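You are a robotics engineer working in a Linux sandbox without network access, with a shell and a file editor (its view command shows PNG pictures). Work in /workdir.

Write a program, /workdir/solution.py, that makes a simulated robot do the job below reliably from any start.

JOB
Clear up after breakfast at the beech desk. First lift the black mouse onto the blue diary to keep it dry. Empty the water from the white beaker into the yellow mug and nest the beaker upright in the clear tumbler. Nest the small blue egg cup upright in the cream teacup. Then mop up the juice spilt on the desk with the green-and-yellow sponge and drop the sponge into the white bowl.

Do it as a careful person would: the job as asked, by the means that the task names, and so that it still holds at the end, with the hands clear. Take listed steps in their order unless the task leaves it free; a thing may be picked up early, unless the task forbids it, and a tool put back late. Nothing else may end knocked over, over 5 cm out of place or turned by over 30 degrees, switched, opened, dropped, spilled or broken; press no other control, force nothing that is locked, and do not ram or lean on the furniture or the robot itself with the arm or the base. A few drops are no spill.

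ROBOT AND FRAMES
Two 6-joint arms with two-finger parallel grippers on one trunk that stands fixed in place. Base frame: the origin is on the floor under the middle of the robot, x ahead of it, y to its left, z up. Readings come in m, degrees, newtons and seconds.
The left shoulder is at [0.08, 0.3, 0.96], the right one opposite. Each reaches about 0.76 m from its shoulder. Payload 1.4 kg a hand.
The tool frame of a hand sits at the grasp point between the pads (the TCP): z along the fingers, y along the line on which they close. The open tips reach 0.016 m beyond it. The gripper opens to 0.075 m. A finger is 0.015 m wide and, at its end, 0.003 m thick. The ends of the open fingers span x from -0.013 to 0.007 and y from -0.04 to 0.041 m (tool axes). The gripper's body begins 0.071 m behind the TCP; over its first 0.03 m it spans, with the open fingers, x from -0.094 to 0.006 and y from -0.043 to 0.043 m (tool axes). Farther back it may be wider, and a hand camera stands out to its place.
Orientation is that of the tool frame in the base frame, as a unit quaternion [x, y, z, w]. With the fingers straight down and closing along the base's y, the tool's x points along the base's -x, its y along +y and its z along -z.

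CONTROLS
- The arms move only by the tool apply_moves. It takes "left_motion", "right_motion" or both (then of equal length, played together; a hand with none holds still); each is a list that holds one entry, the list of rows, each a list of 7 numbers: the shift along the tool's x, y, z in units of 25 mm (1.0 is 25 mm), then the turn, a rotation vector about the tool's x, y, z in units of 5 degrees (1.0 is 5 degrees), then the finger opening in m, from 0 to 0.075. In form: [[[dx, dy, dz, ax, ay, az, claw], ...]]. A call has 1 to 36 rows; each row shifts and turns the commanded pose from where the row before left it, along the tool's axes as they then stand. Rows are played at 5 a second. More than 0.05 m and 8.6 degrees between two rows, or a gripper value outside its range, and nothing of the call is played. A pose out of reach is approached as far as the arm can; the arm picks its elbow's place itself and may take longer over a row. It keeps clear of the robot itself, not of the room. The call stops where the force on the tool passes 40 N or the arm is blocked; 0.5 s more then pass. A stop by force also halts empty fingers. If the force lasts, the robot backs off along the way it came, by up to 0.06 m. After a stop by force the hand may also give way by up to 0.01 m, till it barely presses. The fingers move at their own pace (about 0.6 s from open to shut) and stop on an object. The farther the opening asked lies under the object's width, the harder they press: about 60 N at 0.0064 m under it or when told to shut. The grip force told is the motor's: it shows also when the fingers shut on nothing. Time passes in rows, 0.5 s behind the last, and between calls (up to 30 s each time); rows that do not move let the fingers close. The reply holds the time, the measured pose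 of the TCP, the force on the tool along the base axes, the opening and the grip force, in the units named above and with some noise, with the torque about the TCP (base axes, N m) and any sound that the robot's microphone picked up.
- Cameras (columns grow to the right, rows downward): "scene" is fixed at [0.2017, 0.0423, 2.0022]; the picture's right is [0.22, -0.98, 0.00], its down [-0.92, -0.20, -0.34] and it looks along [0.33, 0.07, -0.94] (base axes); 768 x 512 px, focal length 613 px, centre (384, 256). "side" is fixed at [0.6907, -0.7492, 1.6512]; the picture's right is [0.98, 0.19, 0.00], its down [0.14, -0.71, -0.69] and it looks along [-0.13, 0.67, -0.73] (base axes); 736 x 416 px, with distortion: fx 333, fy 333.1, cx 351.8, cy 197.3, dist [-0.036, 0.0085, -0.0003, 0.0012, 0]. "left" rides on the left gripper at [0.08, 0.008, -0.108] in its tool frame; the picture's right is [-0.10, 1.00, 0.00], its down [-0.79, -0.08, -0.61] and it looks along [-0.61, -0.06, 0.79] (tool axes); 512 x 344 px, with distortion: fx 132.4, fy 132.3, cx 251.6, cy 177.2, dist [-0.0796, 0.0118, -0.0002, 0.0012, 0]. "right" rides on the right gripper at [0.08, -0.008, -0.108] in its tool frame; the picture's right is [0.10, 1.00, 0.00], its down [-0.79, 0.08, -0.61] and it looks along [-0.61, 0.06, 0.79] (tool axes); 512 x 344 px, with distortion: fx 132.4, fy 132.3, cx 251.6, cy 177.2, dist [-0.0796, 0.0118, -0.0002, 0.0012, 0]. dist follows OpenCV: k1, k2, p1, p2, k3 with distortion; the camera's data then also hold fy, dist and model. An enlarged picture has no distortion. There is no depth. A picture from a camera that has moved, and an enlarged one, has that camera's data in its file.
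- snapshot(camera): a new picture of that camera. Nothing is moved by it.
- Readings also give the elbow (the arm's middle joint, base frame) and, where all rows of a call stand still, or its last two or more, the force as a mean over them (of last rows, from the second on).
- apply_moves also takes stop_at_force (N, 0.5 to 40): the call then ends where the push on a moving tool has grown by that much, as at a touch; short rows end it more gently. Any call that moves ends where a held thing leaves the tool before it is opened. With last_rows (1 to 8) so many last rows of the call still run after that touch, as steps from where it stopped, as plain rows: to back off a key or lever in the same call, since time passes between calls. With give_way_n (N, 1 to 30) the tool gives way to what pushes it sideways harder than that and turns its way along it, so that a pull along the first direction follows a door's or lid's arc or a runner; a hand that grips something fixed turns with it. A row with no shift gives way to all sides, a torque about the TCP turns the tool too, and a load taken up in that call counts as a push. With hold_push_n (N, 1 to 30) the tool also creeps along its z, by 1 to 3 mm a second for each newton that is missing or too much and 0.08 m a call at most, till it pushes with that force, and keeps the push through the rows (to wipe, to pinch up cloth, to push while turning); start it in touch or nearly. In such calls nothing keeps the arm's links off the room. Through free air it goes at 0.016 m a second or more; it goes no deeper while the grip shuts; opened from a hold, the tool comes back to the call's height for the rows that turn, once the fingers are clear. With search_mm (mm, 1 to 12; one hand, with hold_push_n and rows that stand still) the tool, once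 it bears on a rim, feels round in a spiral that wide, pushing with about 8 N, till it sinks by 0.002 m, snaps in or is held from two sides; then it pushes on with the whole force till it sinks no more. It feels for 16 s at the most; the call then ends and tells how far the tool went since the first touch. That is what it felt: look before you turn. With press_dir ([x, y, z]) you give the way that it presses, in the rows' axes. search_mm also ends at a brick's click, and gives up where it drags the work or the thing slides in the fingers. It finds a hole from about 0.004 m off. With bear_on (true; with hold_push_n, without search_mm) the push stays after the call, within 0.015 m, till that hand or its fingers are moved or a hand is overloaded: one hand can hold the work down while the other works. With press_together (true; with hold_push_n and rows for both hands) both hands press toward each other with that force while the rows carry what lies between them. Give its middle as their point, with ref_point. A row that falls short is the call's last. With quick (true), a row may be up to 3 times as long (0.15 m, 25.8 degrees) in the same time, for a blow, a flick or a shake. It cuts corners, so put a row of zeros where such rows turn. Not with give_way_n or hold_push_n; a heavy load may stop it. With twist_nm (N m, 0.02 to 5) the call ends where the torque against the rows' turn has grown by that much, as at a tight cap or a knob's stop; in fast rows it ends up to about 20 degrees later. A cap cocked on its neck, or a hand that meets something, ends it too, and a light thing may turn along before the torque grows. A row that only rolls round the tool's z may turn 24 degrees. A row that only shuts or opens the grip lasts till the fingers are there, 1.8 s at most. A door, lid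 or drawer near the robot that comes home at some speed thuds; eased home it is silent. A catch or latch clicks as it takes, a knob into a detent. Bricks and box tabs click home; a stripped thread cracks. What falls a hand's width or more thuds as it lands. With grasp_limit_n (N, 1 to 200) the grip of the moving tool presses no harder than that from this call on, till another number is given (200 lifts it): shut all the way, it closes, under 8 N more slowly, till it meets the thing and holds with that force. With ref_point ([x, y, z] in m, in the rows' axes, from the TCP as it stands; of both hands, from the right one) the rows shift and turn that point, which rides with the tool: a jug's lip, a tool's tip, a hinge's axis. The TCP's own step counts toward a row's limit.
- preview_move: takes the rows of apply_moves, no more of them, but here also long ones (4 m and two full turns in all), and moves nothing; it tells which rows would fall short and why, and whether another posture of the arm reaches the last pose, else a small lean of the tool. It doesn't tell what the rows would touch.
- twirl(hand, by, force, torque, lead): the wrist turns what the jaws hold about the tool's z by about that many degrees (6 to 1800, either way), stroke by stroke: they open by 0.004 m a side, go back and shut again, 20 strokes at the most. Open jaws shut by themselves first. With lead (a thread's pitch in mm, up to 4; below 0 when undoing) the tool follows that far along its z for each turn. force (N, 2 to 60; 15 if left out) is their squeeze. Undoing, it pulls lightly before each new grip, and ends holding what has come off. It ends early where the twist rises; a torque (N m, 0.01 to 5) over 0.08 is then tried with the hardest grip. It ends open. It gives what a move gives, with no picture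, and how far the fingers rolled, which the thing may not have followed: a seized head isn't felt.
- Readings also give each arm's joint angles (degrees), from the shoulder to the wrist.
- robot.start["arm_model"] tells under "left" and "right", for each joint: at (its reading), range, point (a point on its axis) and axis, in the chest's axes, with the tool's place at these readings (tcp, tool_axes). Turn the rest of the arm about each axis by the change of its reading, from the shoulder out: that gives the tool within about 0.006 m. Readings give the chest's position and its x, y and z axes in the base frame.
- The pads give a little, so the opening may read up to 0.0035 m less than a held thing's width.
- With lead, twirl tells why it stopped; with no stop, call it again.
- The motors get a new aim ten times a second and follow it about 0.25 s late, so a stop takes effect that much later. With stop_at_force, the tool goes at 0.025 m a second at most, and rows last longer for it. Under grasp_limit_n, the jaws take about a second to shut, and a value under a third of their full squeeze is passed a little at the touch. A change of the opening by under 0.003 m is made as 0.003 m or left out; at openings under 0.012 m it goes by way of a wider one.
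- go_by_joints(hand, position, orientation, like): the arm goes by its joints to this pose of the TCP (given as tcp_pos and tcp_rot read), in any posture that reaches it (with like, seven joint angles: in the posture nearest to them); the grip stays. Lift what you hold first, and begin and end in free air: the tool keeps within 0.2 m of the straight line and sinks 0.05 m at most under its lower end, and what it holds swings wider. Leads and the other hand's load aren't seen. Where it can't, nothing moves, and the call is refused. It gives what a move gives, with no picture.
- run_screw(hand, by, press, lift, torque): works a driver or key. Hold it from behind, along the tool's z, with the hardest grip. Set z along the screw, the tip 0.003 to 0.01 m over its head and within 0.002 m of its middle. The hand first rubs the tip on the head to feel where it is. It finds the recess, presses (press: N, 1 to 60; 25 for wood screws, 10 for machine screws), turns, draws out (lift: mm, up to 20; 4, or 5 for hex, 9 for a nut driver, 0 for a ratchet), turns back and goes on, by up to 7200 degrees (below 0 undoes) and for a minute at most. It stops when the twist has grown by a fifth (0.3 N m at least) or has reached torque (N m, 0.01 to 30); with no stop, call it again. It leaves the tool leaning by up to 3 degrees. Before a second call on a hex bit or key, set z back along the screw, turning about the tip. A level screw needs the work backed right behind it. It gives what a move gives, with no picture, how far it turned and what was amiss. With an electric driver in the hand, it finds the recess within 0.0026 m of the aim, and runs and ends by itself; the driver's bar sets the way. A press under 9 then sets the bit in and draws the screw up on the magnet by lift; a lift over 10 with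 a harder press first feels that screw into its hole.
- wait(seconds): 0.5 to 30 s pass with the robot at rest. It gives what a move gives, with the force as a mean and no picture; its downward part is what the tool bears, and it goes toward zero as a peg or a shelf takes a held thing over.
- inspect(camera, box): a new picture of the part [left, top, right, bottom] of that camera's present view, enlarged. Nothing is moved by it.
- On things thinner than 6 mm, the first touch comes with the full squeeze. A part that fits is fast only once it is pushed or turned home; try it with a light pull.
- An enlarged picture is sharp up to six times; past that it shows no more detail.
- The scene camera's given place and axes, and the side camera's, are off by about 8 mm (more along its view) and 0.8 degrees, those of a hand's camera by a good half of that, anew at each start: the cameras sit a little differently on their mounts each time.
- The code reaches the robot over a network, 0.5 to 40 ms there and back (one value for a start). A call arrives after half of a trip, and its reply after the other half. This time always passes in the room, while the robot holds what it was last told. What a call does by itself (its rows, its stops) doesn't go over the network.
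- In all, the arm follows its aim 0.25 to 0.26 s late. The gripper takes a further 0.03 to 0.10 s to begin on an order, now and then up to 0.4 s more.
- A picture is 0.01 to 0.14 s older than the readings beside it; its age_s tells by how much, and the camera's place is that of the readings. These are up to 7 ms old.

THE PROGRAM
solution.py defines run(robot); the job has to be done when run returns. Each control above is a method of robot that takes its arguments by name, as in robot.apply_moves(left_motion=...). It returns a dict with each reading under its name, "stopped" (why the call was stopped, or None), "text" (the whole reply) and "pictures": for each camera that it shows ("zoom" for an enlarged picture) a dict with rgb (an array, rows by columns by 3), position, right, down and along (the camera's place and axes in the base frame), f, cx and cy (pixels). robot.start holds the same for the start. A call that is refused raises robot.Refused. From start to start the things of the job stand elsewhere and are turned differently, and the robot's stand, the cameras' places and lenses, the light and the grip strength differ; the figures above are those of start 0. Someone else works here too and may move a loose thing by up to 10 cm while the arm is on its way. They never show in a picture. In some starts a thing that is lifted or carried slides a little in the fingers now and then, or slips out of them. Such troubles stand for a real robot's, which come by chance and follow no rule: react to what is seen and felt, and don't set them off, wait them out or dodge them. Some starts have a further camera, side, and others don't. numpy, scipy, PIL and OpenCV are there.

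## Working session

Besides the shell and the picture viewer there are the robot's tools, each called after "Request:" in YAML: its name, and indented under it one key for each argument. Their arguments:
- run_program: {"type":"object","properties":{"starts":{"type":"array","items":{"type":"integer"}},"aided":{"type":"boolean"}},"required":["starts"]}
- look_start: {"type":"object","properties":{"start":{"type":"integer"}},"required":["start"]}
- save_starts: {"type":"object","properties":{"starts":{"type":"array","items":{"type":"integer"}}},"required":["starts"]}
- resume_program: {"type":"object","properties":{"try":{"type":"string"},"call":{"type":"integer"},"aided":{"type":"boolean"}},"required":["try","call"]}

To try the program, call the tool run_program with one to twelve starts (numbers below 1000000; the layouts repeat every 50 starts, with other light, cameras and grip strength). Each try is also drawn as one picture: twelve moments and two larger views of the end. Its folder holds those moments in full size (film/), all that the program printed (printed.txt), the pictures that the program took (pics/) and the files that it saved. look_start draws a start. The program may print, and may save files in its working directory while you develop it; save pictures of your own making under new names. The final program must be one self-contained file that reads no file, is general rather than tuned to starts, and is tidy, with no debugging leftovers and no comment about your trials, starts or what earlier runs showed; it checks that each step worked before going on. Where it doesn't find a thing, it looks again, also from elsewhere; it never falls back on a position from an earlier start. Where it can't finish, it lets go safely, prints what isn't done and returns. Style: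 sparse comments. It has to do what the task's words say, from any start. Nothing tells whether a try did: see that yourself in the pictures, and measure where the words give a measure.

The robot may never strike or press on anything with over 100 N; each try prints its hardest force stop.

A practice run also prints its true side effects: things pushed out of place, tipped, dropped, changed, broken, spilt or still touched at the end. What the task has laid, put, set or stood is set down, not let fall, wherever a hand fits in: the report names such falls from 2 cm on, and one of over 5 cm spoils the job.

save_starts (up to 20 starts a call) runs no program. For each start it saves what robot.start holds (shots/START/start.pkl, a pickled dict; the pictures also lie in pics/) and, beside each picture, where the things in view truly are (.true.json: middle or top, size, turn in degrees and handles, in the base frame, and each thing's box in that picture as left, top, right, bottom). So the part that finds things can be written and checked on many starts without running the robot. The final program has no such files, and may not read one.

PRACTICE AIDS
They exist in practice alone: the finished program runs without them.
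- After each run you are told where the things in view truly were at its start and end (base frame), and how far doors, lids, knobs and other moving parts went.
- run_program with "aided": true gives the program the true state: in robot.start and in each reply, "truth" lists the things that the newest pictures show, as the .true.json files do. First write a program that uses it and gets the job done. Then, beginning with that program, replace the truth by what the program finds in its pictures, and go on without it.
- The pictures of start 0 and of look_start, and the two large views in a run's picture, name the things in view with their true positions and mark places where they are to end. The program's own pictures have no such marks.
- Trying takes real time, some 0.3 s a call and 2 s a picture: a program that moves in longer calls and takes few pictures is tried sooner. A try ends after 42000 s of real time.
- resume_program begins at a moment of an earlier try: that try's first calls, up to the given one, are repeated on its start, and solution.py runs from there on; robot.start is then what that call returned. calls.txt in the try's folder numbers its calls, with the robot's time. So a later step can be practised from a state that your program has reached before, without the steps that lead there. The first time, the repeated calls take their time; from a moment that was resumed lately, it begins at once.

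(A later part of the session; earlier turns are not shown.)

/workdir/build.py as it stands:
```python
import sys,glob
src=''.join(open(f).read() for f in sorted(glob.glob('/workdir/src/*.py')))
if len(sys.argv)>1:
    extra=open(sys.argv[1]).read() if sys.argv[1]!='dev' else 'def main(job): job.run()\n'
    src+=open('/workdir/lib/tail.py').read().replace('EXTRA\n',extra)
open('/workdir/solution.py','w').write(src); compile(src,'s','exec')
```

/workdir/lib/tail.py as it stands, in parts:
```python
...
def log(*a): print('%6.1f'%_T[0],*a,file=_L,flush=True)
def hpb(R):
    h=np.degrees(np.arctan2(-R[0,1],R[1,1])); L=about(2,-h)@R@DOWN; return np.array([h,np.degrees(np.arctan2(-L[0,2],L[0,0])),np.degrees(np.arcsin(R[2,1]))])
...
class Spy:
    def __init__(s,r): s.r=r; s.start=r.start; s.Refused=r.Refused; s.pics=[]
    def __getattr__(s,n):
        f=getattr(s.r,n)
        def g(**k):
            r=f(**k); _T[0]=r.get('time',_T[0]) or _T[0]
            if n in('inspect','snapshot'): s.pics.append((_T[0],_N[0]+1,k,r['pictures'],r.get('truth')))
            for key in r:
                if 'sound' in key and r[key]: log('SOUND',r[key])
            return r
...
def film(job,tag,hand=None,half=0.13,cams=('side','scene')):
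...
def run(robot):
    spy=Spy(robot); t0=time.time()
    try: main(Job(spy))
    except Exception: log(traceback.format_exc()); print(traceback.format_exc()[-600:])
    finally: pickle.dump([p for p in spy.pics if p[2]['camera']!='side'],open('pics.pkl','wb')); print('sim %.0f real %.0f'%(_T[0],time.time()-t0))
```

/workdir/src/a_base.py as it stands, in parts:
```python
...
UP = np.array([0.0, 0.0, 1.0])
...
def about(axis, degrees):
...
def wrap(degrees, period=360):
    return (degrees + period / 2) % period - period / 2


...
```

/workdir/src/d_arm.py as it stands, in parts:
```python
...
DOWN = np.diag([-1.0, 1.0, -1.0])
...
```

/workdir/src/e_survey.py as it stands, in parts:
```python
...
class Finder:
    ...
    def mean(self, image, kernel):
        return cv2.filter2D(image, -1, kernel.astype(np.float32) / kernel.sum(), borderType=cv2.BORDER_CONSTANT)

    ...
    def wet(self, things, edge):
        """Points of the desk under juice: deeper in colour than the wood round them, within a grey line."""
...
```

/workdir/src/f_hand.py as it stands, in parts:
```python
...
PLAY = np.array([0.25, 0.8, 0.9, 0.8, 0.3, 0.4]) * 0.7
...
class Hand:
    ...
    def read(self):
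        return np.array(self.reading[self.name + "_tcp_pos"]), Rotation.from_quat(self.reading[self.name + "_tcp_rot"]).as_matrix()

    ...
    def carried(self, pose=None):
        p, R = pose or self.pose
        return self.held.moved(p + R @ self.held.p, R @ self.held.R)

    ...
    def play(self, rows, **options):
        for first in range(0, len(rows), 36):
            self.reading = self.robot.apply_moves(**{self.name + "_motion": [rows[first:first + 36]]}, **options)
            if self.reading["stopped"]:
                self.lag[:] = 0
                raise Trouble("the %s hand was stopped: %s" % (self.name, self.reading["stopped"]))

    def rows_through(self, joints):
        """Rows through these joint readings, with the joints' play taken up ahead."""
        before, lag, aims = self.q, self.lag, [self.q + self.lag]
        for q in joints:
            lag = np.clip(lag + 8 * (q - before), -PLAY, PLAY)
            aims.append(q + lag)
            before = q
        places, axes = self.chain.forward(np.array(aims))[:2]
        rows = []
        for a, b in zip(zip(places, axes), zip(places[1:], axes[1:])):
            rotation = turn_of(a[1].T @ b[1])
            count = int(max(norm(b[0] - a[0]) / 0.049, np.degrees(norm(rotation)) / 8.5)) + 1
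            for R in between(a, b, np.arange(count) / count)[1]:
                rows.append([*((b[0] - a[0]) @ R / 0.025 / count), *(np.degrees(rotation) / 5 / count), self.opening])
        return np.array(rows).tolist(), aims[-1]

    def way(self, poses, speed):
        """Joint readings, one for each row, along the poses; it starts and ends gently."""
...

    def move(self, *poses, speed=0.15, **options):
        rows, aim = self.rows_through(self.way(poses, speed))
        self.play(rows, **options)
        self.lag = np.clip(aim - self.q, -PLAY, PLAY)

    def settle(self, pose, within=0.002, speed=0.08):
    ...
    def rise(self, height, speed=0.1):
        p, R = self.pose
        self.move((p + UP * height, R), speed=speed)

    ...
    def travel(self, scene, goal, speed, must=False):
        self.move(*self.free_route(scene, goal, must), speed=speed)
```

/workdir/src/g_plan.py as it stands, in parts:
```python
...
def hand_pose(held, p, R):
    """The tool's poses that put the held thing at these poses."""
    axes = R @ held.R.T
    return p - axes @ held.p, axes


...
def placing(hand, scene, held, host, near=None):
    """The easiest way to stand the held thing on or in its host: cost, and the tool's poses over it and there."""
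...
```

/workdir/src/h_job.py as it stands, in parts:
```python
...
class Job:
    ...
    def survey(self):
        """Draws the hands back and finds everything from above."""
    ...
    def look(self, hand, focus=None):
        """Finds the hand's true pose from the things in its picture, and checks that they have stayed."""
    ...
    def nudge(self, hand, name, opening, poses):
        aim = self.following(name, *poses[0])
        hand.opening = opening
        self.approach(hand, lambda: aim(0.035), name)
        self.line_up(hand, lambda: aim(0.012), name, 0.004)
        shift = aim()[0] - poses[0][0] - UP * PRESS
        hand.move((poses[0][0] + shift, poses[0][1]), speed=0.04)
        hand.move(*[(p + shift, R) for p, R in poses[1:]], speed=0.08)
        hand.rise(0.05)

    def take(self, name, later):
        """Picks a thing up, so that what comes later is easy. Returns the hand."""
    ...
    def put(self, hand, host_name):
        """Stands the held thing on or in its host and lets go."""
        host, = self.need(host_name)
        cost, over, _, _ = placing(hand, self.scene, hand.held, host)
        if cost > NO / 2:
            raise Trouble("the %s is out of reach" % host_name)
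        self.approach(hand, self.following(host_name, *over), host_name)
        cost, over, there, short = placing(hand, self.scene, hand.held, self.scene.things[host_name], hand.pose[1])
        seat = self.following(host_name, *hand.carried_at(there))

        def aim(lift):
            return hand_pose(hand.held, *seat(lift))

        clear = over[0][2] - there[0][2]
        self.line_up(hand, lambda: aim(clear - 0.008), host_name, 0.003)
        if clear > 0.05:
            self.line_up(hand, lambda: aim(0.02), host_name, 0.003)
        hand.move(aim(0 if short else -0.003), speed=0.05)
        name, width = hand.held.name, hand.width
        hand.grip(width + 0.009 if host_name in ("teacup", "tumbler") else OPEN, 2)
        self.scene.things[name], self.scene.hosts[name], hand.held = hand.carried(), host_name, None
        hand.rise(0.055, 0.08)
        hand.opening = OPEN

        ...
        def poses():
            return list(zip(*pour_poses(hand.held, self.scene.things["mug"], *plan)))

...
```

View /workdir/view/b.png

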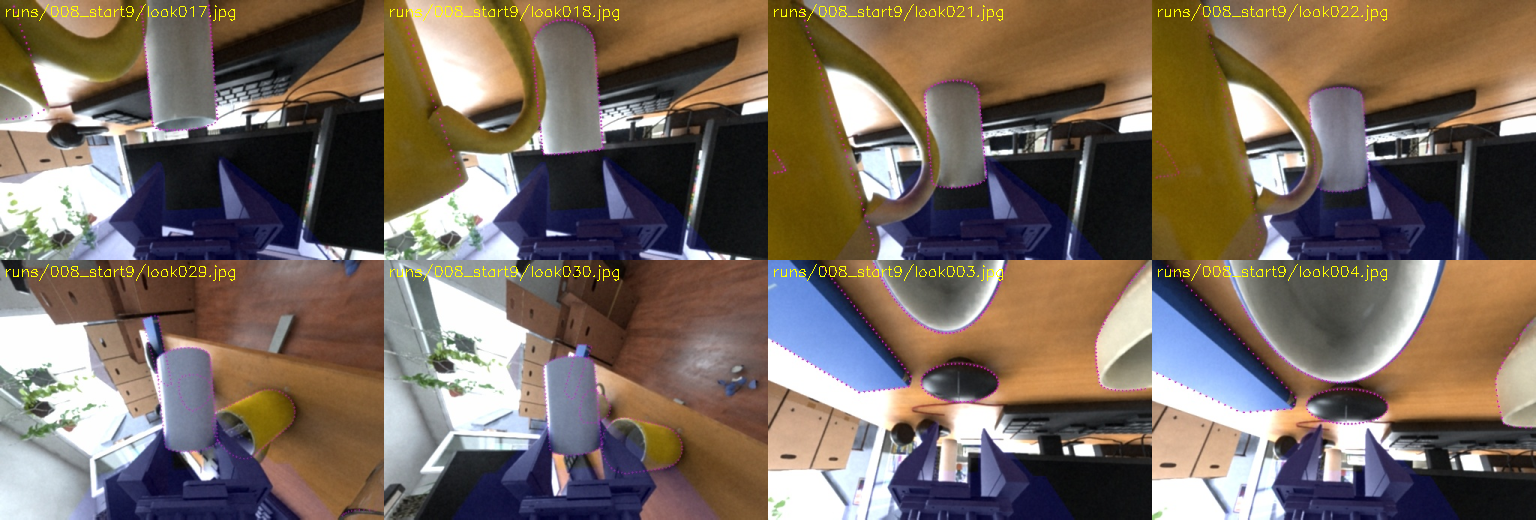

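```bash
cd /workdir; python3 - <<'EOF'
s=open('lib/tail.py').read()
s=s.replace("s.pics=[]\n","s.pics=[]; s.moves=[]; s.cost={}\n")
s=s.replace("            r=f(**k); _T[0]=","            t0=time.time(); r=f(**k); c=s.cost.setdefault(n+k.get('camera','')[:1],[0,0]); c[0]+=1; c[1]+=int(time.time()-t0+.5)\n            if n not in('inspect','preview_move'): s.moves.append((n,k,{a:b for a,b in r.items() if a not in('pictures','truth')}))\n            _T[0]=")
s=s.replace("print('sim %.0f real %.0f'%(_T[0],time.time()-t0))","pickle.dump((spy.moves,{a:b for a,b in robot.start.items() if a!='pictures'}),open('moves.pkl','wb')); log(spy.cost); print('sim %.0f real %.0f'%(_T[0],time.time()-t0))")
open('lib/tail.py','w').write(s)
s=open('src/f_hand.py').read()
s=s.replace('''    def move(self, *poses, speed=0.15, **options):
        rows, aim = self.rows_through(self.way(poses, speed))
        self.play(rows, **options)
        self.lag = np.clip(aim - self.q, -PLAY, PLAY)
''','''    def move(self, *poses, speed=0.15, pressing=False):
        rows, aim = self.rows_through(self.way(poses, speed))
        self.play(rows)
        self.lag = aim - self.q if pressing else np.clip(aim - self.q, -PLAY, PLAY)
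''')
s=s.replace("lag = np.clip(lag + 8 * (q - before), -PLAY, PLAY)","lag = np.clip(np.clip(lag, -PLAY, PLAY) + 8 * (q - before), -PLAY, PLAY)")
open('src/f_hand.py','w').write(s)
s=open('src/h_job.py').read()
s=s.replace("poses[0][1]), speed=0.04)","poses[0][1]), speed=0.04, pressing=True)").replace("for p, R in poses[1:]], speed=0.08)","for p, R in poses[1:]], speed=0.08, pressing=True)")
s=s.replace("hand.move(aim(0 if short else -0.003), speed=0.05)","hand.move(aim(0 if short else -0.003), speed=0.05, pressing=True)")
open('src/h_job.py','w').write(s)
EOF
cat > exp/e2.py <<'EOF'
def main(job):
    F=job.survey(); sc=job.scene
    W=[w for w in F.wet(list(sc.things.values()),sc.edge) if w[:,0].mean()<0.75 and abs(w[:,1].mean())<0.55]; W=max(W,key=len); c=W.mean(0); log('puddle',c*1000,len(W))
    film(job,'m0',c,0.09,('scene',))
    def later(hand,scene,held): return placing(hand,scene,held,scene.things['bowl'])[0]
    hand=job.take('sponge',later)
    h0=hpb(hand.carried().R@DOWN)[0]; yaw=0 if abs(wrap(hand.carried().yaw))<90 else 180
    def at(dx,dy,z): return hand_pose(hand.held,c+[dx,dy,z],about(2,yaw))
    def away(tag):
        hand.rise(0.04); job.look(hand); p,R=hand.pose; hand.move((p+UP*0.06,R),(p+[-0.17,0.0,0.08],R)); film(job,tag,c,0.09,('scene',))
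    def down(dx,dy,z):
        hand.travel(sc,at(dx,dy,0.03),0.15); job.look(hand); hand.move(at(dx,dy,0.0),speed=0.04); hand.move(at(dx,dy,z),speed=0.04,pressing=True)
    down(0,0.025,-0.008); r=job.robot.wait(seconds=1); log('mean',r['left_mean force']); job.look(hand); film(job,'press',hand,0.08,('side',)); away('m1')
    down(-0.005,0.035,-0.012); hand.move(at(-0.005,-0.01,-0.012),speed=0.05,pressing=True); job.look(hand); away('m2')
    down(0.01,0.035,-0.012); hand.move(at(0.01,-0.02,-0.012),at(-0.01,-0.02,-0.012),at(-0.01,0.035,-0.012),at(0.01,0.035,-0.012),at(0,0,-0.012),speed=0.05,pressing=True); job.look(hand); away('m3')
    job.put(hand,'bowl'); job.survey()
EOF
python3 build.py exp/e2.py
```

```text
(no output)
```

Request:
run_program:
  starts: [3,6]
  aided: true

```text
start 3: the program ran to its end; ended at 79 s after 79 calls; force stops 0; side effects: none; picture: runs/009_start3/film.png
truly, at the start (base frame, m): computer mouse middle [0.624, -0.343, 0.81], turned -115.0 degrees; diary middle [0.525, -0.487, 0.8], turned 2.0 degrees; tape water cup middle [0.592, 0.051, 0.835], turned 147.0 degrees; mug middle [0.574, -0.064, 0.837], turned -176.0 degrees; tumbler middle [0.57, 0.16, 0.836], turned -90.0 degrees; egg cup middle [0.512, -0.35, 0.821], turned -5.0 degrees; teacup middle [0.594, -0.19, 0.821], turned 42.0 degrees; sponge middle [0.682, 0.253, 0.806]; cereal bowl middle [0.544, 0.432, 0.824], turned 95.0 degrees; audio lead middle [0.726, -0.401, 0.792]; keyboard minus key middle [0.751, -0.233, 0.82], slid to -0.0 (shut 0.0, open 0.002); keyboard plus key middle [0.751, -0.193, 0.82], slid to -0.0 (shut 0.0, open 0.002); keyboard right key middle [0.779, -0.233, 0.82], slid to -0.0 (shut 0.0, open 0.002); keyboard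 left key middle [0.779, -0.193, 0.82], slid to -0.0 (shut 0.0, open 0.002); memory stick dock middle [0.76, 0.48, 0.802], turned -90.0 degrees; keyboard key y middle [0.768, 0.116, 0.817], slid to -0.0 (shut 0.0, open 0.002)
truly, at the end (base frame, m): computer mouse middle [0.624, -0.343, 0.81], turned -115.0 degrees; diary middle [0.525, -0.487, 0.8], turned 2.0 degrees; tape water cup middle [0.592, 0.051, 0.835], turned 147.0 degrees; mug middle [0.574, -0.064, 0.837], turned -176.0 degrees; tumbler middle [0.57, 0.16, 0.836], turned -90.0 degrees; egg cup middle [0.512, -0.35, 0.821], turned -5.0 degrees; teacup middle [0.594, -0.19, 0.821], turned 42.0 degrees; sponge middle [0.547, 0.433, 0.831]; cereal bowl middle [0.544, 0.432, 0.824], turned 95.0 degrees
truly, parts that move: keyboard minus key slides from 0 (shut) to 2 (open) mm: -0 at the start, -0 to -0 on the way, -0 at the end; keyboard plus key slides from 0 (shut) to 2 (open) mm: -0 at the start, -0 to -0 on the way, -0 at the end; keyboard right key slides from 0 (shut) to 2 (open) mm: -0 at the start, -0 to -0 on the way, -0 at the end; keyboard left key slides from 0 (shut) to 2 (open) mm: -0 at the start, -0 to -0 on the way, -0 at the end; keyboard key y slides from 0 (shut) to 2 (open) mm: -0 at the start, -0 to -0 on the way, -0 at the end; keyboard down key slides from 0 (shut) to 2 (open) mm: -0 at the start, -0 to -0 on the way, -0 at the end; keyboard up key slides from 0 (shut) to 2 (open) mm: -0 at the start, -0 to -0 on the way, -0 at the end; keyboard key x slides from 0 (shut) to 2 (open) mm: -0 at the start, -0 to -0 on the way, -0 at the end
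sim 78 real 903

start 6: the program ran to its end; ended at 105 s after 92 calls; force stops 0; side effects: none; picture: runs/009_start6/film.png
truly, at the start (base frame, m): computer mouse middle [0.628, -0.355, 0.81], turned 103.0 degrees; diary middle [0.525, -0.487, 0.8], turned 2.0 degrees; tape water cup middle [0.652, -0.008, 0.835], turned 178.0 degrees; mug middle [0.531, 0.031, 0.837], turned 175.0 degrees; tumbler middle [0.596, 0.144, 0.836], turned -179.0 degrees; egg cup middle [0.488, -0.352, 0.821], turned -50.0 degrees; teacup middle [0.563, -0.211, 0.821], turned -162.0 degrees; sponge middle [0.714, 0.301, 0.806]; cereal bowl middle [0.618, 0.531, 0.824], turned 76.0 degrees; memory stick dock middle [0.76, 0.48, 0.802], turned -90.0 degrees; keyboard key y middle [0.768, 0.116, 0.817], slid to -0.0 (shut 0.0, open 0.002); amplifier middle [0.634, 0.59, 0.696], turned -90.0 degrees; keyboard key x middle [0.768, 0.096, 0.817], slid to -0.0 (shut 0.0, open 0.002); audio lead middle [0.726, -0.401, 0.792]; keyboard key a middle [0.791, 0.123, 0.817], slid to -0.0 (shut 0.0, open 0.002); keyboard key c middle [0.768, 0.077, 0.818], slid to -0.0 (shut 0.0, open 0.002)
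truly, at the end (base frame, m): computer mouse middle [0.628, -0.355, 0.81], turned 103.0 degrees; diary middle [0.525, -0.487, 0.8], turned 2.0 degrees; tape water cup middle [0.652, -0.008, 0.835], turned 178.0 degrees; mug middle [0.531, 0.031, 0.837], turned 175.0 degrees; tumbler middle [0.596, 0.144, 0.836], turned -179.0 degrees; egg cup middle [0.488, -0.352, 0.821], turned -50.0 degrees; teacup middle [0.563, -0.211, 0.821], turned -162.0 degrees; sponge middle [0.621, 0.532, 0.831]; cereal bowl middle [0.618, 0.531, 0.824], turned 76.0 degrees
truly, parts that move: keyboard key y slides from 0 (shut) to 2 (open) mm: -0 at the start, -0 to -0 on the way, -0 at the end; keyboard key x slides from 0 (shut) to 2 (open) mm: -0 at the start, -0 to -0 on the way, -0 at the end; keyboard key a slides from 0 (shut) to 2 (open) mm: -0 at the start, -0 to -0 on the way, -0 at the end; keyboard key c slides from 0 (shut) to 2 (open) mm: -0 at the start, -0 to -0 on the way, -0 at the end; keyboard key s slides from 0 (shut) to 2 (open) mm: -0 at the start, -0 to -0 on the way, -0 at the end; keyboard space key slides from 0 (shut) to 2 (open) mm: -0 at the start, -0 to -0 on the way, -0 at the end; keyboard key v slides from 0 (shut) to 2 (open) mm: -0 at the start, -0 to -0 on the way, -0 at the end; keyboard key q slides from 0 (shut) to 2 (open) mm: -0 at the start, -0 to -0 on the way, -0 at the end
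sim 105 real 1171
```

```bash
cd /workdir && ls && wc -l src/*.py && cat src/a_base.py src/b_shapes.py src/c_view.py
```

```text
build.py
exp
lib
pics
runs
shots
solution.py
src
start0
tools
view
   57 src/a_base.py
  110 src/b_shapes.py
  290 src/c_view.py
  118 src/d_arm.py
  235 src/e_survey.py
  257 src/f_hand.py
  173 src/g_plan.py
  313 src/h_job.py
 1553 total
"""Clears the breakfast desk: mouse onto diary, water into mug, cups nested, juice mopped up."""
import copy
import functools

import cv2
import numpy as np
from scipy.spatial.transform import Rotation

DESK = 0.79
UP = np.array([0.0, 0.0, 1.0])


class Trouble(Exception):
    """A step did not work out and cannot go on as planned."""


def unit(v):
    v = np.asarray(v, float)
    return v / (np.linalg.norm(v, axis=-1, keepdims=True) + 1e-12)


def norm(v):
    return np.linalg.norm(v, axis=-1)


def turn(vector):
    return Rotation.from_rotvec(vector).as_matrix()


def turn_of(matrix):
    return Rotation.from_matrix(matrix).as_rotvec()


def about(axis, degrees):
    a, i, j = np.radians(degrees), (axis + 1) % 3, (axis + 2) % 3
    R = np.zeros(np.shape(a) + (3, 3))
    R[..., axis, axis] = 1
    R[..., i, i] = R[..., j, j] = np.cos(a)
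    R[..., j, i], R[..., i, j] = np.sin(a), -np.sin(a)
    return R


def level(degrees):
    a = np.radians(degrees)
    return np.stack([np.cos(a), np.sin(a), 0 * a], -1)


def bearing(v):
    return float(np.degrees(np.arctan2(v[1], v[0])))


def wrap(degrees, period=360):
    return (degrees + period / 2) % period - period / 2


def ramp(x, low, high):
    return np.clip((x - low) / (high - low), 0, 1)


# ---------------------------------------------------------------- the things

def lathe(profile, n=72):
    ring = level(np.arange(n) * 360 / n)
    return np.concatenate([ring * r + UP * z for r, z in profile])


def slab(length, width, low, high, corner=0.0):
    arcs = [level(np.linspace(a, a + 90, 5)) * corner
            + np.sign(level(a + 45.0)) * [length / 2 - corner, width / 2 - corner, 0]
            for a in (0, 90, 180, 270)]
    edge = np.concatenate([np.r_[arc, np.linspace(arc[-1], after[0], 12)[1:-1]]
                           for arc, after in zip(arcs, arcs[1:] + arcs[:1])])
    return np.concatenate([edge + UP * z for z in (low, high)])


def pebble(length, width, middle, half_height):
    a = np.radians(np.linspace(-60, 88, 17))
    return lathe(zip(np.cos(a), middle + half_height * np.sin(a))) * [length / 2, width / 2, 1]


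def fingertip(side):
    levels = [(0.016, -0.002, 0.0018), (0.015, -0.006, 0.0025), (0.012, -0.0102, 0.0032), (0.006, -0.0165, 0.0042),
              (0.0, -0.021, 0.0052), (-0.008, -0.027, 0.007)]
    return np.array([point for z, far, thick in levels
                     for point in ([0.0045, 0, z], [0.0045, side * thick, z], [far, 0, z])])


PROFILES = {
    "beaker": [[(0.0268, 0.0), (0.0278, 0.003), (0.0322, 0.089), (0.0315, 0.09)]],
    "mug": [[(0.0355, 0.0), (0.0385, 0.006), (0.0395, 0.094), (0.0383, 0.095)]],
    "tumbler": [[(0.034, 0.0), (0.0398, 0.092)]],
    "egg cup": [[(0.012, 0.024), (0.018, 0.03), (0.0228, 0.04), (0.0248, 0.061), (0.0244, 0.062)],
                [(0.0208, 0.0), (0.02, 0.003), (0.0093, 0.012)]],
    "teacup": [[(0.0222, 0.0), (0.0315, 0.012), (0.0398, 0.028), (0.0424, 0.045), (0.0438, 0.061), (0.0428, 0.062)]],
    "bowl": [[(0.036, 0.0), (0.053, 0.016), (0.0655, 0.035), (0.0728, 0.052), (0.075, 0.067), (0.0738, 0.068)]],
}
PIECES = {name: [lathe(p) for p in parts] for name, parts in PROFILES.items()}
PIECES["mouse"] = [pebble(0.112, 0.065, 0.02, 0.019)]
PIECES["diary"] = [slab(0.21, 0.0992, 0.0, 0.02, 0.001)]
PIECES["sponge"] = [slab(0.093, 0.063, 0.0, 0.032, 0.007)]
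PIECES["finger-"], PIECES["finger+"] = [fingertip(-1)], [fingertip(1)]
TUMBLER_RIM = 0.0385
WALL = 0.003
HANDLE = {"mug": 0.078, "teacup": 0.07}
HUE = {"beaker": "white", "mug": "yellow", "tumbler": None, "egg cup": "blue", "teacup": "white", "bowl": "white",
       "mouse": "black", "diary": "blue", "sponge": "green", "finger-": "black", "finger+": "black"}
COLOUR = {**HUE, "mug": "yellow cup", "egg cup": "blue cup", "sponge": "foam"}


class Thing:
    """A thing's pose: the middle of its foot, and its axes."""

    def __init__(self, name, p, R=None):
        self.name = name
        self.p = np.array(p, float)
        self.R = np.eye(3) if R is None else np.array(R)
        self.height = max(piece[:, 2].max() for piece in PIECES[name])
        self.radius = max(norm(piece[:, :2]).max() for piece in PIECES[name])
        self.handle = None

    @property
    def yaw(self):
        return bearing(self.R[:, 0])

    @property
    def top(self):
        return self.p + self.R[:, 2] * self.height

    def pieces(self):
        return [piece @ self.R.T + self.p for piece in PIECES[self.name]]

    def handle_piece(self):
        if self.handle is None:
            return []
        corners = [[x, y, z] for x in (0.03, HANDLE[self.name]) for y in (-0.007, 0.007) for z in (0.015, self.height - 0.005)]
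        return [corners @ about(2, self.handle).T + self.p]

    def moved(self, p=None, R=None, handle=True):
        twin = Thing(self.name, self.p if p is None else p, self.R if R is None else R)
        twin.handle = self.handle if handle else None
        return twin


def outside(*excess):
    """Distance from a block, given how far a point lies beyond each pair of its faces."""
    excess = np.stack(np.broadcast_arrays(*excess))
    return np.sqrt(np.sum(np.maximum(excess, 0) ** 2, 0)) + np.minimum(excess.max(0), 0)


def gap(thing, points, hollow=False):
    """How far the points are from a standing thing."""
    x, y, z = np.moveaxis((points - thing.p) @ thing.R, -1, 0)
    above = z - thing.height
    if thing.name not in PROFILES:
        a, b = PIECES[thing.name][0].max(0)[:2]
        if thing.name != "mouse":
            return outside(np.abs(x) - a, np.abs(y) - b, above)
        k = np.hypot(x / a, y / b)
        return outside(k * (k - 1) / (np.hypot(x / a ** 2, y / b ** 2) + 1e-9), above)
    radii, heights = np.array(PROFILES[thing.name][0]).T
    beyond = np.hypot(x, y) - (thing.radius if thing.name == "egg cup" else np.interp(z, heights, radii))
    distance = outside(np.abs(beyond + WALL / 2) - WALL / 2 if hollow else beyond, above)
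    if thing.handle is not None:
        x, y, _ = np.moveaxis((points - thing.p) @ about(2, thing.handle), -1, 0)
        reach = (HANDLE[thing.name] - thing.radius) / 2
        distance = np.minimum(distance, outside(np.abs(x - thing.radius - reach) - reach, np.abs(y) - 0.007, above + 0.005))
    return distance


# ---------------------------------------------------------------- pictures

class View:
    """An undistorted picture with its camera, and how much each pixel looks like each colour."""

    def __init__(self, picture):
        self.rgb = cv2.GaussianBlur(picture["rgb"].astype(np.float32), (0, 0), 0.7)
        self.size = np.array(self.rgb.shape[1::-1])
        self.f = float(picture["f"])
        self.centre = np.array([picture["cx"], picture["cy"]], float) - 0.5
        self.p = np.array(picture["position"], float)
        self.R = Rotation.from_matrix(np.array([picture[k] for k in ("right", "down", "along")]).T).as_matrix()
        self.hidden = np.zeros(self.rgb.shape[:2], np.float32)
        self.like = colours(self.rgb)

    def project(self, points):
        c = (points - self.p) @ self.R
        return c[..., :2] / np.maximum(c[..., 2:], 1e-3) * self.f + self.centre

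    def depth(self, points):
        return (points - self.p) @ self.R[:, 2]

    def rays(self, uv):
        xy = (np.asarray(uv, float) - self.centre) / self.f
        return np.concatenate([xy, np.ones_like(xy[..., :1])], -1) @ self.R.T

    def on_plane(self, uv, z):
        rays = self.rays(uv)
        return self.p + rays * (z - self.p[2]) / rays[..., 2:]

    def within(self, uv, margin=0):
        return np.all((uv >= margin) & (uv <= self.size - 1 - margin), -1)

    def shift(self, by, rotation, pivot):
        self.p = pivot + rotation @ (self.p - pivot) + by
        self.R = rotation @ self.R


def sample(image, uv, outside=None):
    flat = np.ascontiguousarray(uv.reshape(-1, uv.shape[-2], 2) if uv.ndim > 2 else uv[None], np.float32)
    border = cv2.BORDER_REPLICATE if outside is None else cv2.BORDER_CONSTANT
    got = cv2.remap(image, flat, None, cv2.INTER_LINEAR, borderMode=border, borderValue=outside or 0)
    return got.reshape(uv.shape[:-1] + image.shape[2:])


def disc(radius):
    return cv2.getStructuringElement(cv2.MORPH_ELLIPSE, (2 * radius + 1, 2 * radius + 1))


def colours(rgb):
    hue, sat, val = cv2.split(cv2.cvtColor(rgb / 255, cv2.COLOR_RGB2HSV))

    def band(low, high, soft):
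        return ramp(hue, low - soft, low) * ramp(hue, high + soft, high)

    like = {
        "wood": band(22, 37, 5) * ramp(sat, 0.3, 0.42) * ramp(val, 0.1, 0.18),
        "yellow": band(45, 65, 5) * ramp(sat, 0.35, 0.55) * ramp(val, 0.08, 0.15),
        "blue": band(210, 245, 12) * ramp(sat, 0.25, 0.42) * ramp(val, 0.08, 0.16),
        "green": band(95, 170, 20) * ramp(sat, 0.22, 0.4) * ramp(val, 0.04, 0.09),
        "white": ramp(sat, 0.42, 0.28) * ramp(val, 0.14, 0.24),
    }
    like["foam"] = np.maximum(like["green"], like["yellow"])
    like["yellow cup"] = np.maximum(like["yellow"], 0.5 * like["white"])
    like["blue cup"] = np.maximum(like["blue"], 0.5 * like["white"])
    like["black"] = ramp(val, 0.36, 0.22) * np.maximum(ramp(sat, 0.5, 0.35), ramp(val, 0.16, 0.1))
    return {k: v.astype(np.float32) for k, v in like.items()}


def hull_of(view, points):
    points = points[view.depth(points) > 0.01]
    if len(points) < 6:
        return None
    uv = view.project(points)
    order = cv2.convexHull(uv.astype(np.float32), returnPoints=False)[:, 0]
    return (points[order], uv[order]) if len(order) > 2 else None


def paint(view, mask, points):
    hull = hull_of(view, points)
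    if hull:
        cv2.fillConvexPoly(mask, np.round(np.clip(hull[1], -8000, 8000) * 4).astype(np.int32), 1, shift=2)


def outline(view, thing, spacing=5.0):
    """Points on a thing's silhouette within the picture, with their outward normals there."""
    hulls = [h for h in (hull_of(view, piece) for piece in thing.pieces()) if h]
    points, normals = [np.zeros((0, 3))], [np.zeros((0, 2))]
    for k, (X, uv) in enumerate(hulls):
        side = np.roll(uv, -1, 0) - uv
        along = np.r_[0, np.cumsum(norm(side))]
        at = np.arange(0.5, along[-1], max(along[-1] / 600, spacing))
        i = np.searchsorted(along, at) - 1
        t = (at - along[i]) / (along[i + 1] - along[i])
        A, B = X[i], np.roll(X, -1, 0)[i]
        t = (t * view.depth(A) / (t * view.depth(A) + (1 - t) * view.depth(B)))[:, None]
        P = A * (1 - t) + B * t
        keep = view.within(view.project(P), 4) & (view.depth(P) > 0.03)
        if thing.name.startswith("finger"):
            keep &= P[:, 2] > -0.007
        if len(hulls) == 2:
            other = hulls[1 - k][1].astype(np.float32)
            keep &= np.array([cv2.pointPolygonTest(other, tuple(u), True) < -3 for u in view.project(P).tolist()], bool)
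            height = (P - thing.p) @ thing.R[:, 2]
            keep &= np.abs(height - 0.02) > 0.0095
        points.append(P[keep])
        normals.append(unit(side[i][keep][:, ::-1] * [1, -1]))
    return np.concatenate(points), np.concatenate(normals)


def clear_outlines(view, things, only=None):
    """The outlines without what nearer things or the robot hide."""
    mask = view.hidden.copy()
    found = {}
    for thing in sorted(things, key=lambda t: (t.name == "diary", norm((t.p + t.top) / 2 - view.p))):
        P, n = outline(view, thing) if only in (None, thing.name) else ((), ())
        if len(P):
            uv = view.project(P)
            free = sample(mask, np.stack([uv - 3 * n, uv + 4 * n])).max(0) < 0.5
            if free.sum() > 7:
                found[thing.name] = P[free], n[free]
        if thing.name != "tumbler":
            for piece in thing.pieces():
                paint(view, mask, piece)
    return found


def edge_offsets(view, uv, normals, colour, reach):
    """How far along each normal the thing's edge lies, and how plain it is."""
    step = max(1.0, reach / 16)
    s = np.arange(-np.ceil(reach / step) - 4, np.ceil(reach / step) + 5) * step
    line = uv[:, None] + normals[:, None] * s[None, :, None]
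    sideways = normals[:, None, ::-1] * [1, -1]
    rgb = sum(sample(view.rgb, line + sideways * k) for k in (-1.5, 0, 1.5)) / 3
    change = norm(rgb[:, 2:] - rgb[:, :-2]) / (0.25 * norm(rgb[:, 2:] + rgb[:, :-2]) + 40)
    like = sample(view.like[colour], line)
    inner = (like[:, :-8] + like[:, 1:-7] + like[:, 2:-6]) / 3
    outer = (like[:, 8:] + like[:, 7:-1] + like[:, 6:-2]) / 3
    middle = change[:, 3:-3]
    peak = (middle >= change[:, 2:-4]) & (middle >= change[:, 4:-2])
    plain = np.minimum(middle / 0.2, 1) * (0.25 + 0.75 * inner) * (1 - 0.6 * outer) * peak
    best = np.argmax(plain * np.exp(-0.7 * (s[4:-4] / reach) ** 2) * (1 + 0.2 * middle), 1)
    i = np.arange(len(uv))
    a, b, c = change[i, best + 2], change[i, best + 3], change[i, best + 4]
    fine = np.clip(0.5 * (a - c) / np.minimum(a - 2 * b + c, -1e-6), -0.5, 0.5)
    return s[best + 4] + fine * step, plain[i, best]


def slopes(view, points, normals):
    """Change of the picture place along the normal for a shift of each point."""
    c = (points - view.p) @ view.R
    g = np.c_[normals, -np.sum(normals * c[:, :2], 1) / c[:, 2]] * view.f / c[:, 2:]
    return g @ view.R.T


def tumbler_lines(view, thing, spacing=5.0):
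    """Points on the glass's dark rim, with their normals in the picture."""
    ring = level(np.arange(0, 360, 4.0))
    P = thing.top + ring * TUMBLER_RIM - UP * 0.0008
    uv = view.project(P)
    n = unit((view.project(P + np.cross(UP, ring) * 0.001) - uv)[:, ::-1] * [1, -1])
    keep = view.within(uv, 4) & (view.depth(P) > 0.03)
    if keep.any():
        keep &= sample(view.hidden, uv) < 0.5
    return P[keep], n[keep]


def line_offsets(view, uv, normals, width, reach):
    """How far along each normal a thin line lies, dark or glinting, and how plain it is."""
    half = int(np.clip(round(0.5 * width + 1.5), 2, 8))
    s = np.arange(-np.ceil(reach) - half - 1, np.ceil(reach) + half + 2)
    line = uv[:, None] + normals[:, None] * s[None, :, None]
    sideways = normals[:, None, ::-1] * [1, -1]
    rgb = sum(sample(view.rgb, line + sideways * k) for k in (-1.5, 0, 1.5)) / 3
    before, here, after = rgb[:, :-2 * half], rgb[:, half:-half], rgb[:, 2 * half:]
    ridge = np.sum((here - before) * (here - after), -1)
    ridge = np.sqrt(np.maximum(ridge, 0)) / (0.25 * norm(before + after) + 40)
    ridge = cv2.GaussianBlur(ridge, (5, 1), 0.3 * half)
    peak = (ridge[:, 1:-1] >= ridge[:, :-2]) & (ridge[:, 1:-1] >= ridge[:, 2:])
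    at = s[half + 1:-half - 1]
    best = np.argmax(ridge[:, 1:-1] * peak * np.exp(-0.7 * (at / reach) ** 2), 1)
    i = np.arange(len(uv))
    a, b, c = ridge[i, best], ridge[i, best + 1], ridge[i, best + 2]
    fine = np.clip(0.5 * (a - c) / np.minimum(a - 2 * b + c, -1e-6), -0.5, 0.5)
    return at[best] + fine, np.minimum(b / 0.2, 1) * peak[i, best]


def measure(view, things, reach, only=None):
    """For each thing in sight: outline points, their slopes, edge offsets and plainness."""
    found = {}
    for name, (P, n) in clear_outlines(view, things, only).items():
        if name != "tumbler":
            found[name] = (P, slopes(view, P, n), *edge_offsets(view, view.project(P), n, COLOUR[name], reach))
    for thing in things:
        if thing.name == "tumbler" and only in (None, "tumbler") and view.p[2] > thing.top[2] + 0.3 * norm((view.p - thing.p)[:2]):
            P, n = tumbler_lines(view, thing)
            if len(P) > 7:
                width = 0.0025 * view.f / view.depth(thing.top)
                found[thing.name] = (P, slopes(view, P, n), *line_offsets(view, view.project(P), n, width, reach))
    return found


def search(view, things, camera, pivot):
    """The shift and turn of the view that best lays the things on their colours."""
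    groups = []
    for name, (P, n) in clear_outlines(view, things).items():
        if COLOUR[name]:
            pick = np.linspace(0, len(P) - 1, min(len(P), 36)).astype(int)
            pixel = (n[pick] @ view.R[:, :2].T) * (view.depth(P[pick]) / view.f)[:, None]
            groups.append((COLOUR[name], P[pick], pixel, min(len(P) / 40, 1.0)))
    best = np.zeros(6)
    if not groups:
        return best
    random = np.random.default_rng(0)
    inverse, spread, middle = np.linalg.inv(camera), camera * 1.5, best
    for blur, count in ((7, 1500), (5, 700), (4, 500), (3, 400), (2, 400), (1.5, 300)):
        tries = np.r_[[best, np.zeros(6)], random.multivariate_normal(middle, spread, count)]
        rotations = turn(tries[:, 3:]) @ view.R
        places = pivot + turn(tries[:, 3:]) @ (view.p - pivot) + tries[:, :3]
        score = -0.012 * np.sum(tries @ inverse * tries, 1)
        maps = {c: cv2.GaussianBlur(view.like[c], (0, 0), blur) for c in {g[0] for g in groups}}
        for colour, P, pixel, weight in groups:
            c = (np.r_[P - pixel * (blur + 1), P + pixel * (blur + 1)] - places[:, None]) @ rotations
            like = sample(maps[colour], c[..., :2] / np.maximum(c[..., 2:], 1e-3) * view.f + view.centre)
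            score += weight * (like[:, :len(P)] - like[:, len(P):]).mean(1)
        elite = tries[np.argsort(-score)[:30]]
        best, middle = elite[0], elite[:10].mean(0)
        spread = np.cov(elite.T) + camera * 0.004
    return best


def fit(view, things, loose, camera=None, pivot=None, reaches=(9, 7, 5, 4, 3, 3), start=None, only=None):
    """Moves the view and the things till the outlines lie on the edges.

    loose gives, by name, how far a thing may shift and turn (six spreads); camera is the covariance of
    the view's shift and turn about pivot. Returns each thing's share of matched outline and the
    covariance that is left for the view.
    """
    free = [t for t in things if t.name in loose]
    size = 6 + 6 * len(free)
    prior = np.zeros((size, size))
    prior[:6, :6] = np.eye(6) * 1e12 if camera is None else np.linalg.inv(camera)
    for k, thing in enumerate(free):
        block = slice(6 + 6 * k, 12 + 6 * k)
        prior[block, block] = np.diag(1 / (np.array(loose[thing.name]) + 1e-6) ** 2)
    pivot = view.p.copy() if pivot is None else np.array(pivot)
    gone, normal, share = np.zeros(size), prior, {}
    if start is not None:
        gone[:6] = start
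        view.shift(start[:3], turn(start[3:]), pivot)
        pivot = pivot + start[:3]
    for reach in reaches:
        blocks = []
        for name, (P, g, offset, plain) in measure(view, things, reach, only).items():
            J = np.zeros((len(P), size))
            J[:, :6] = -np.c_[g, np.cross(P - pivot, g)]
            for k, thing in enumerate(free):
                if thing.name == name:
                    J[:, 6 + 6 * k:12 + 6 * k] = np.c_[g, np.cross(P - thing.p, g)]
            spread = np.hypot(0.7, 0.0005 * norm(g))
            blocks.append((name, J, offset, plain, spread))
        step, share = np.zeros(size), {}
        for soften in (1.0, 0.6, 0.4, 0.3):
            normal, pull = prior.copy(), -prior @ gone
            for name, J, offset, plain, spread in blocks:
                miss = offset - J @ step
                trust = plain / (1 + (miss / np.maximum(soften * reach * 0.6, 1.3 * spread)) ** 2) ** 2
                w = trust * min(1, 25 / len(J)) / np.maximum(spread, 0.15 * reach) ** 2
                normal += J.T @ (J * w[:, None])
                pull += J.T @ (w * offset)
                share[name] = (float(np.mean((np.abs(miss) < 2 * spread) & (plain > 0.2))), len(J))
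            step = np.linalg.solve(normal, pull)
        gone += step
        view.shift(step[:3], turn(step[3:6]), pivot)
        pivot = pivot + step[:3]
        for k, thing in enumerate(free):
            thing.p = thing.p + step[6 + 6 * k:9 + 6 * k]
            thing.R = turn(step[9 + 6 * k:12 + 6 * k]) @ thing.R
    return share, np.linalg.inv(normal)[:6, :6]


def agreement(view, things, only=None):
    """For each thing in sight: the share of its outline that lies on an edge of its colour, and the outline's size."""
    found = {}
    for name, (P, g, offset, plain) in measure(view, things, 4, only).items():
        near = np.abs(offset) < 2 * np.hypot(0.7, 0.0005 * norm(g))
        found[name] = float(np.mean(near * ramp(plain, 0.08, 0.35))), len(P)
    return found
```

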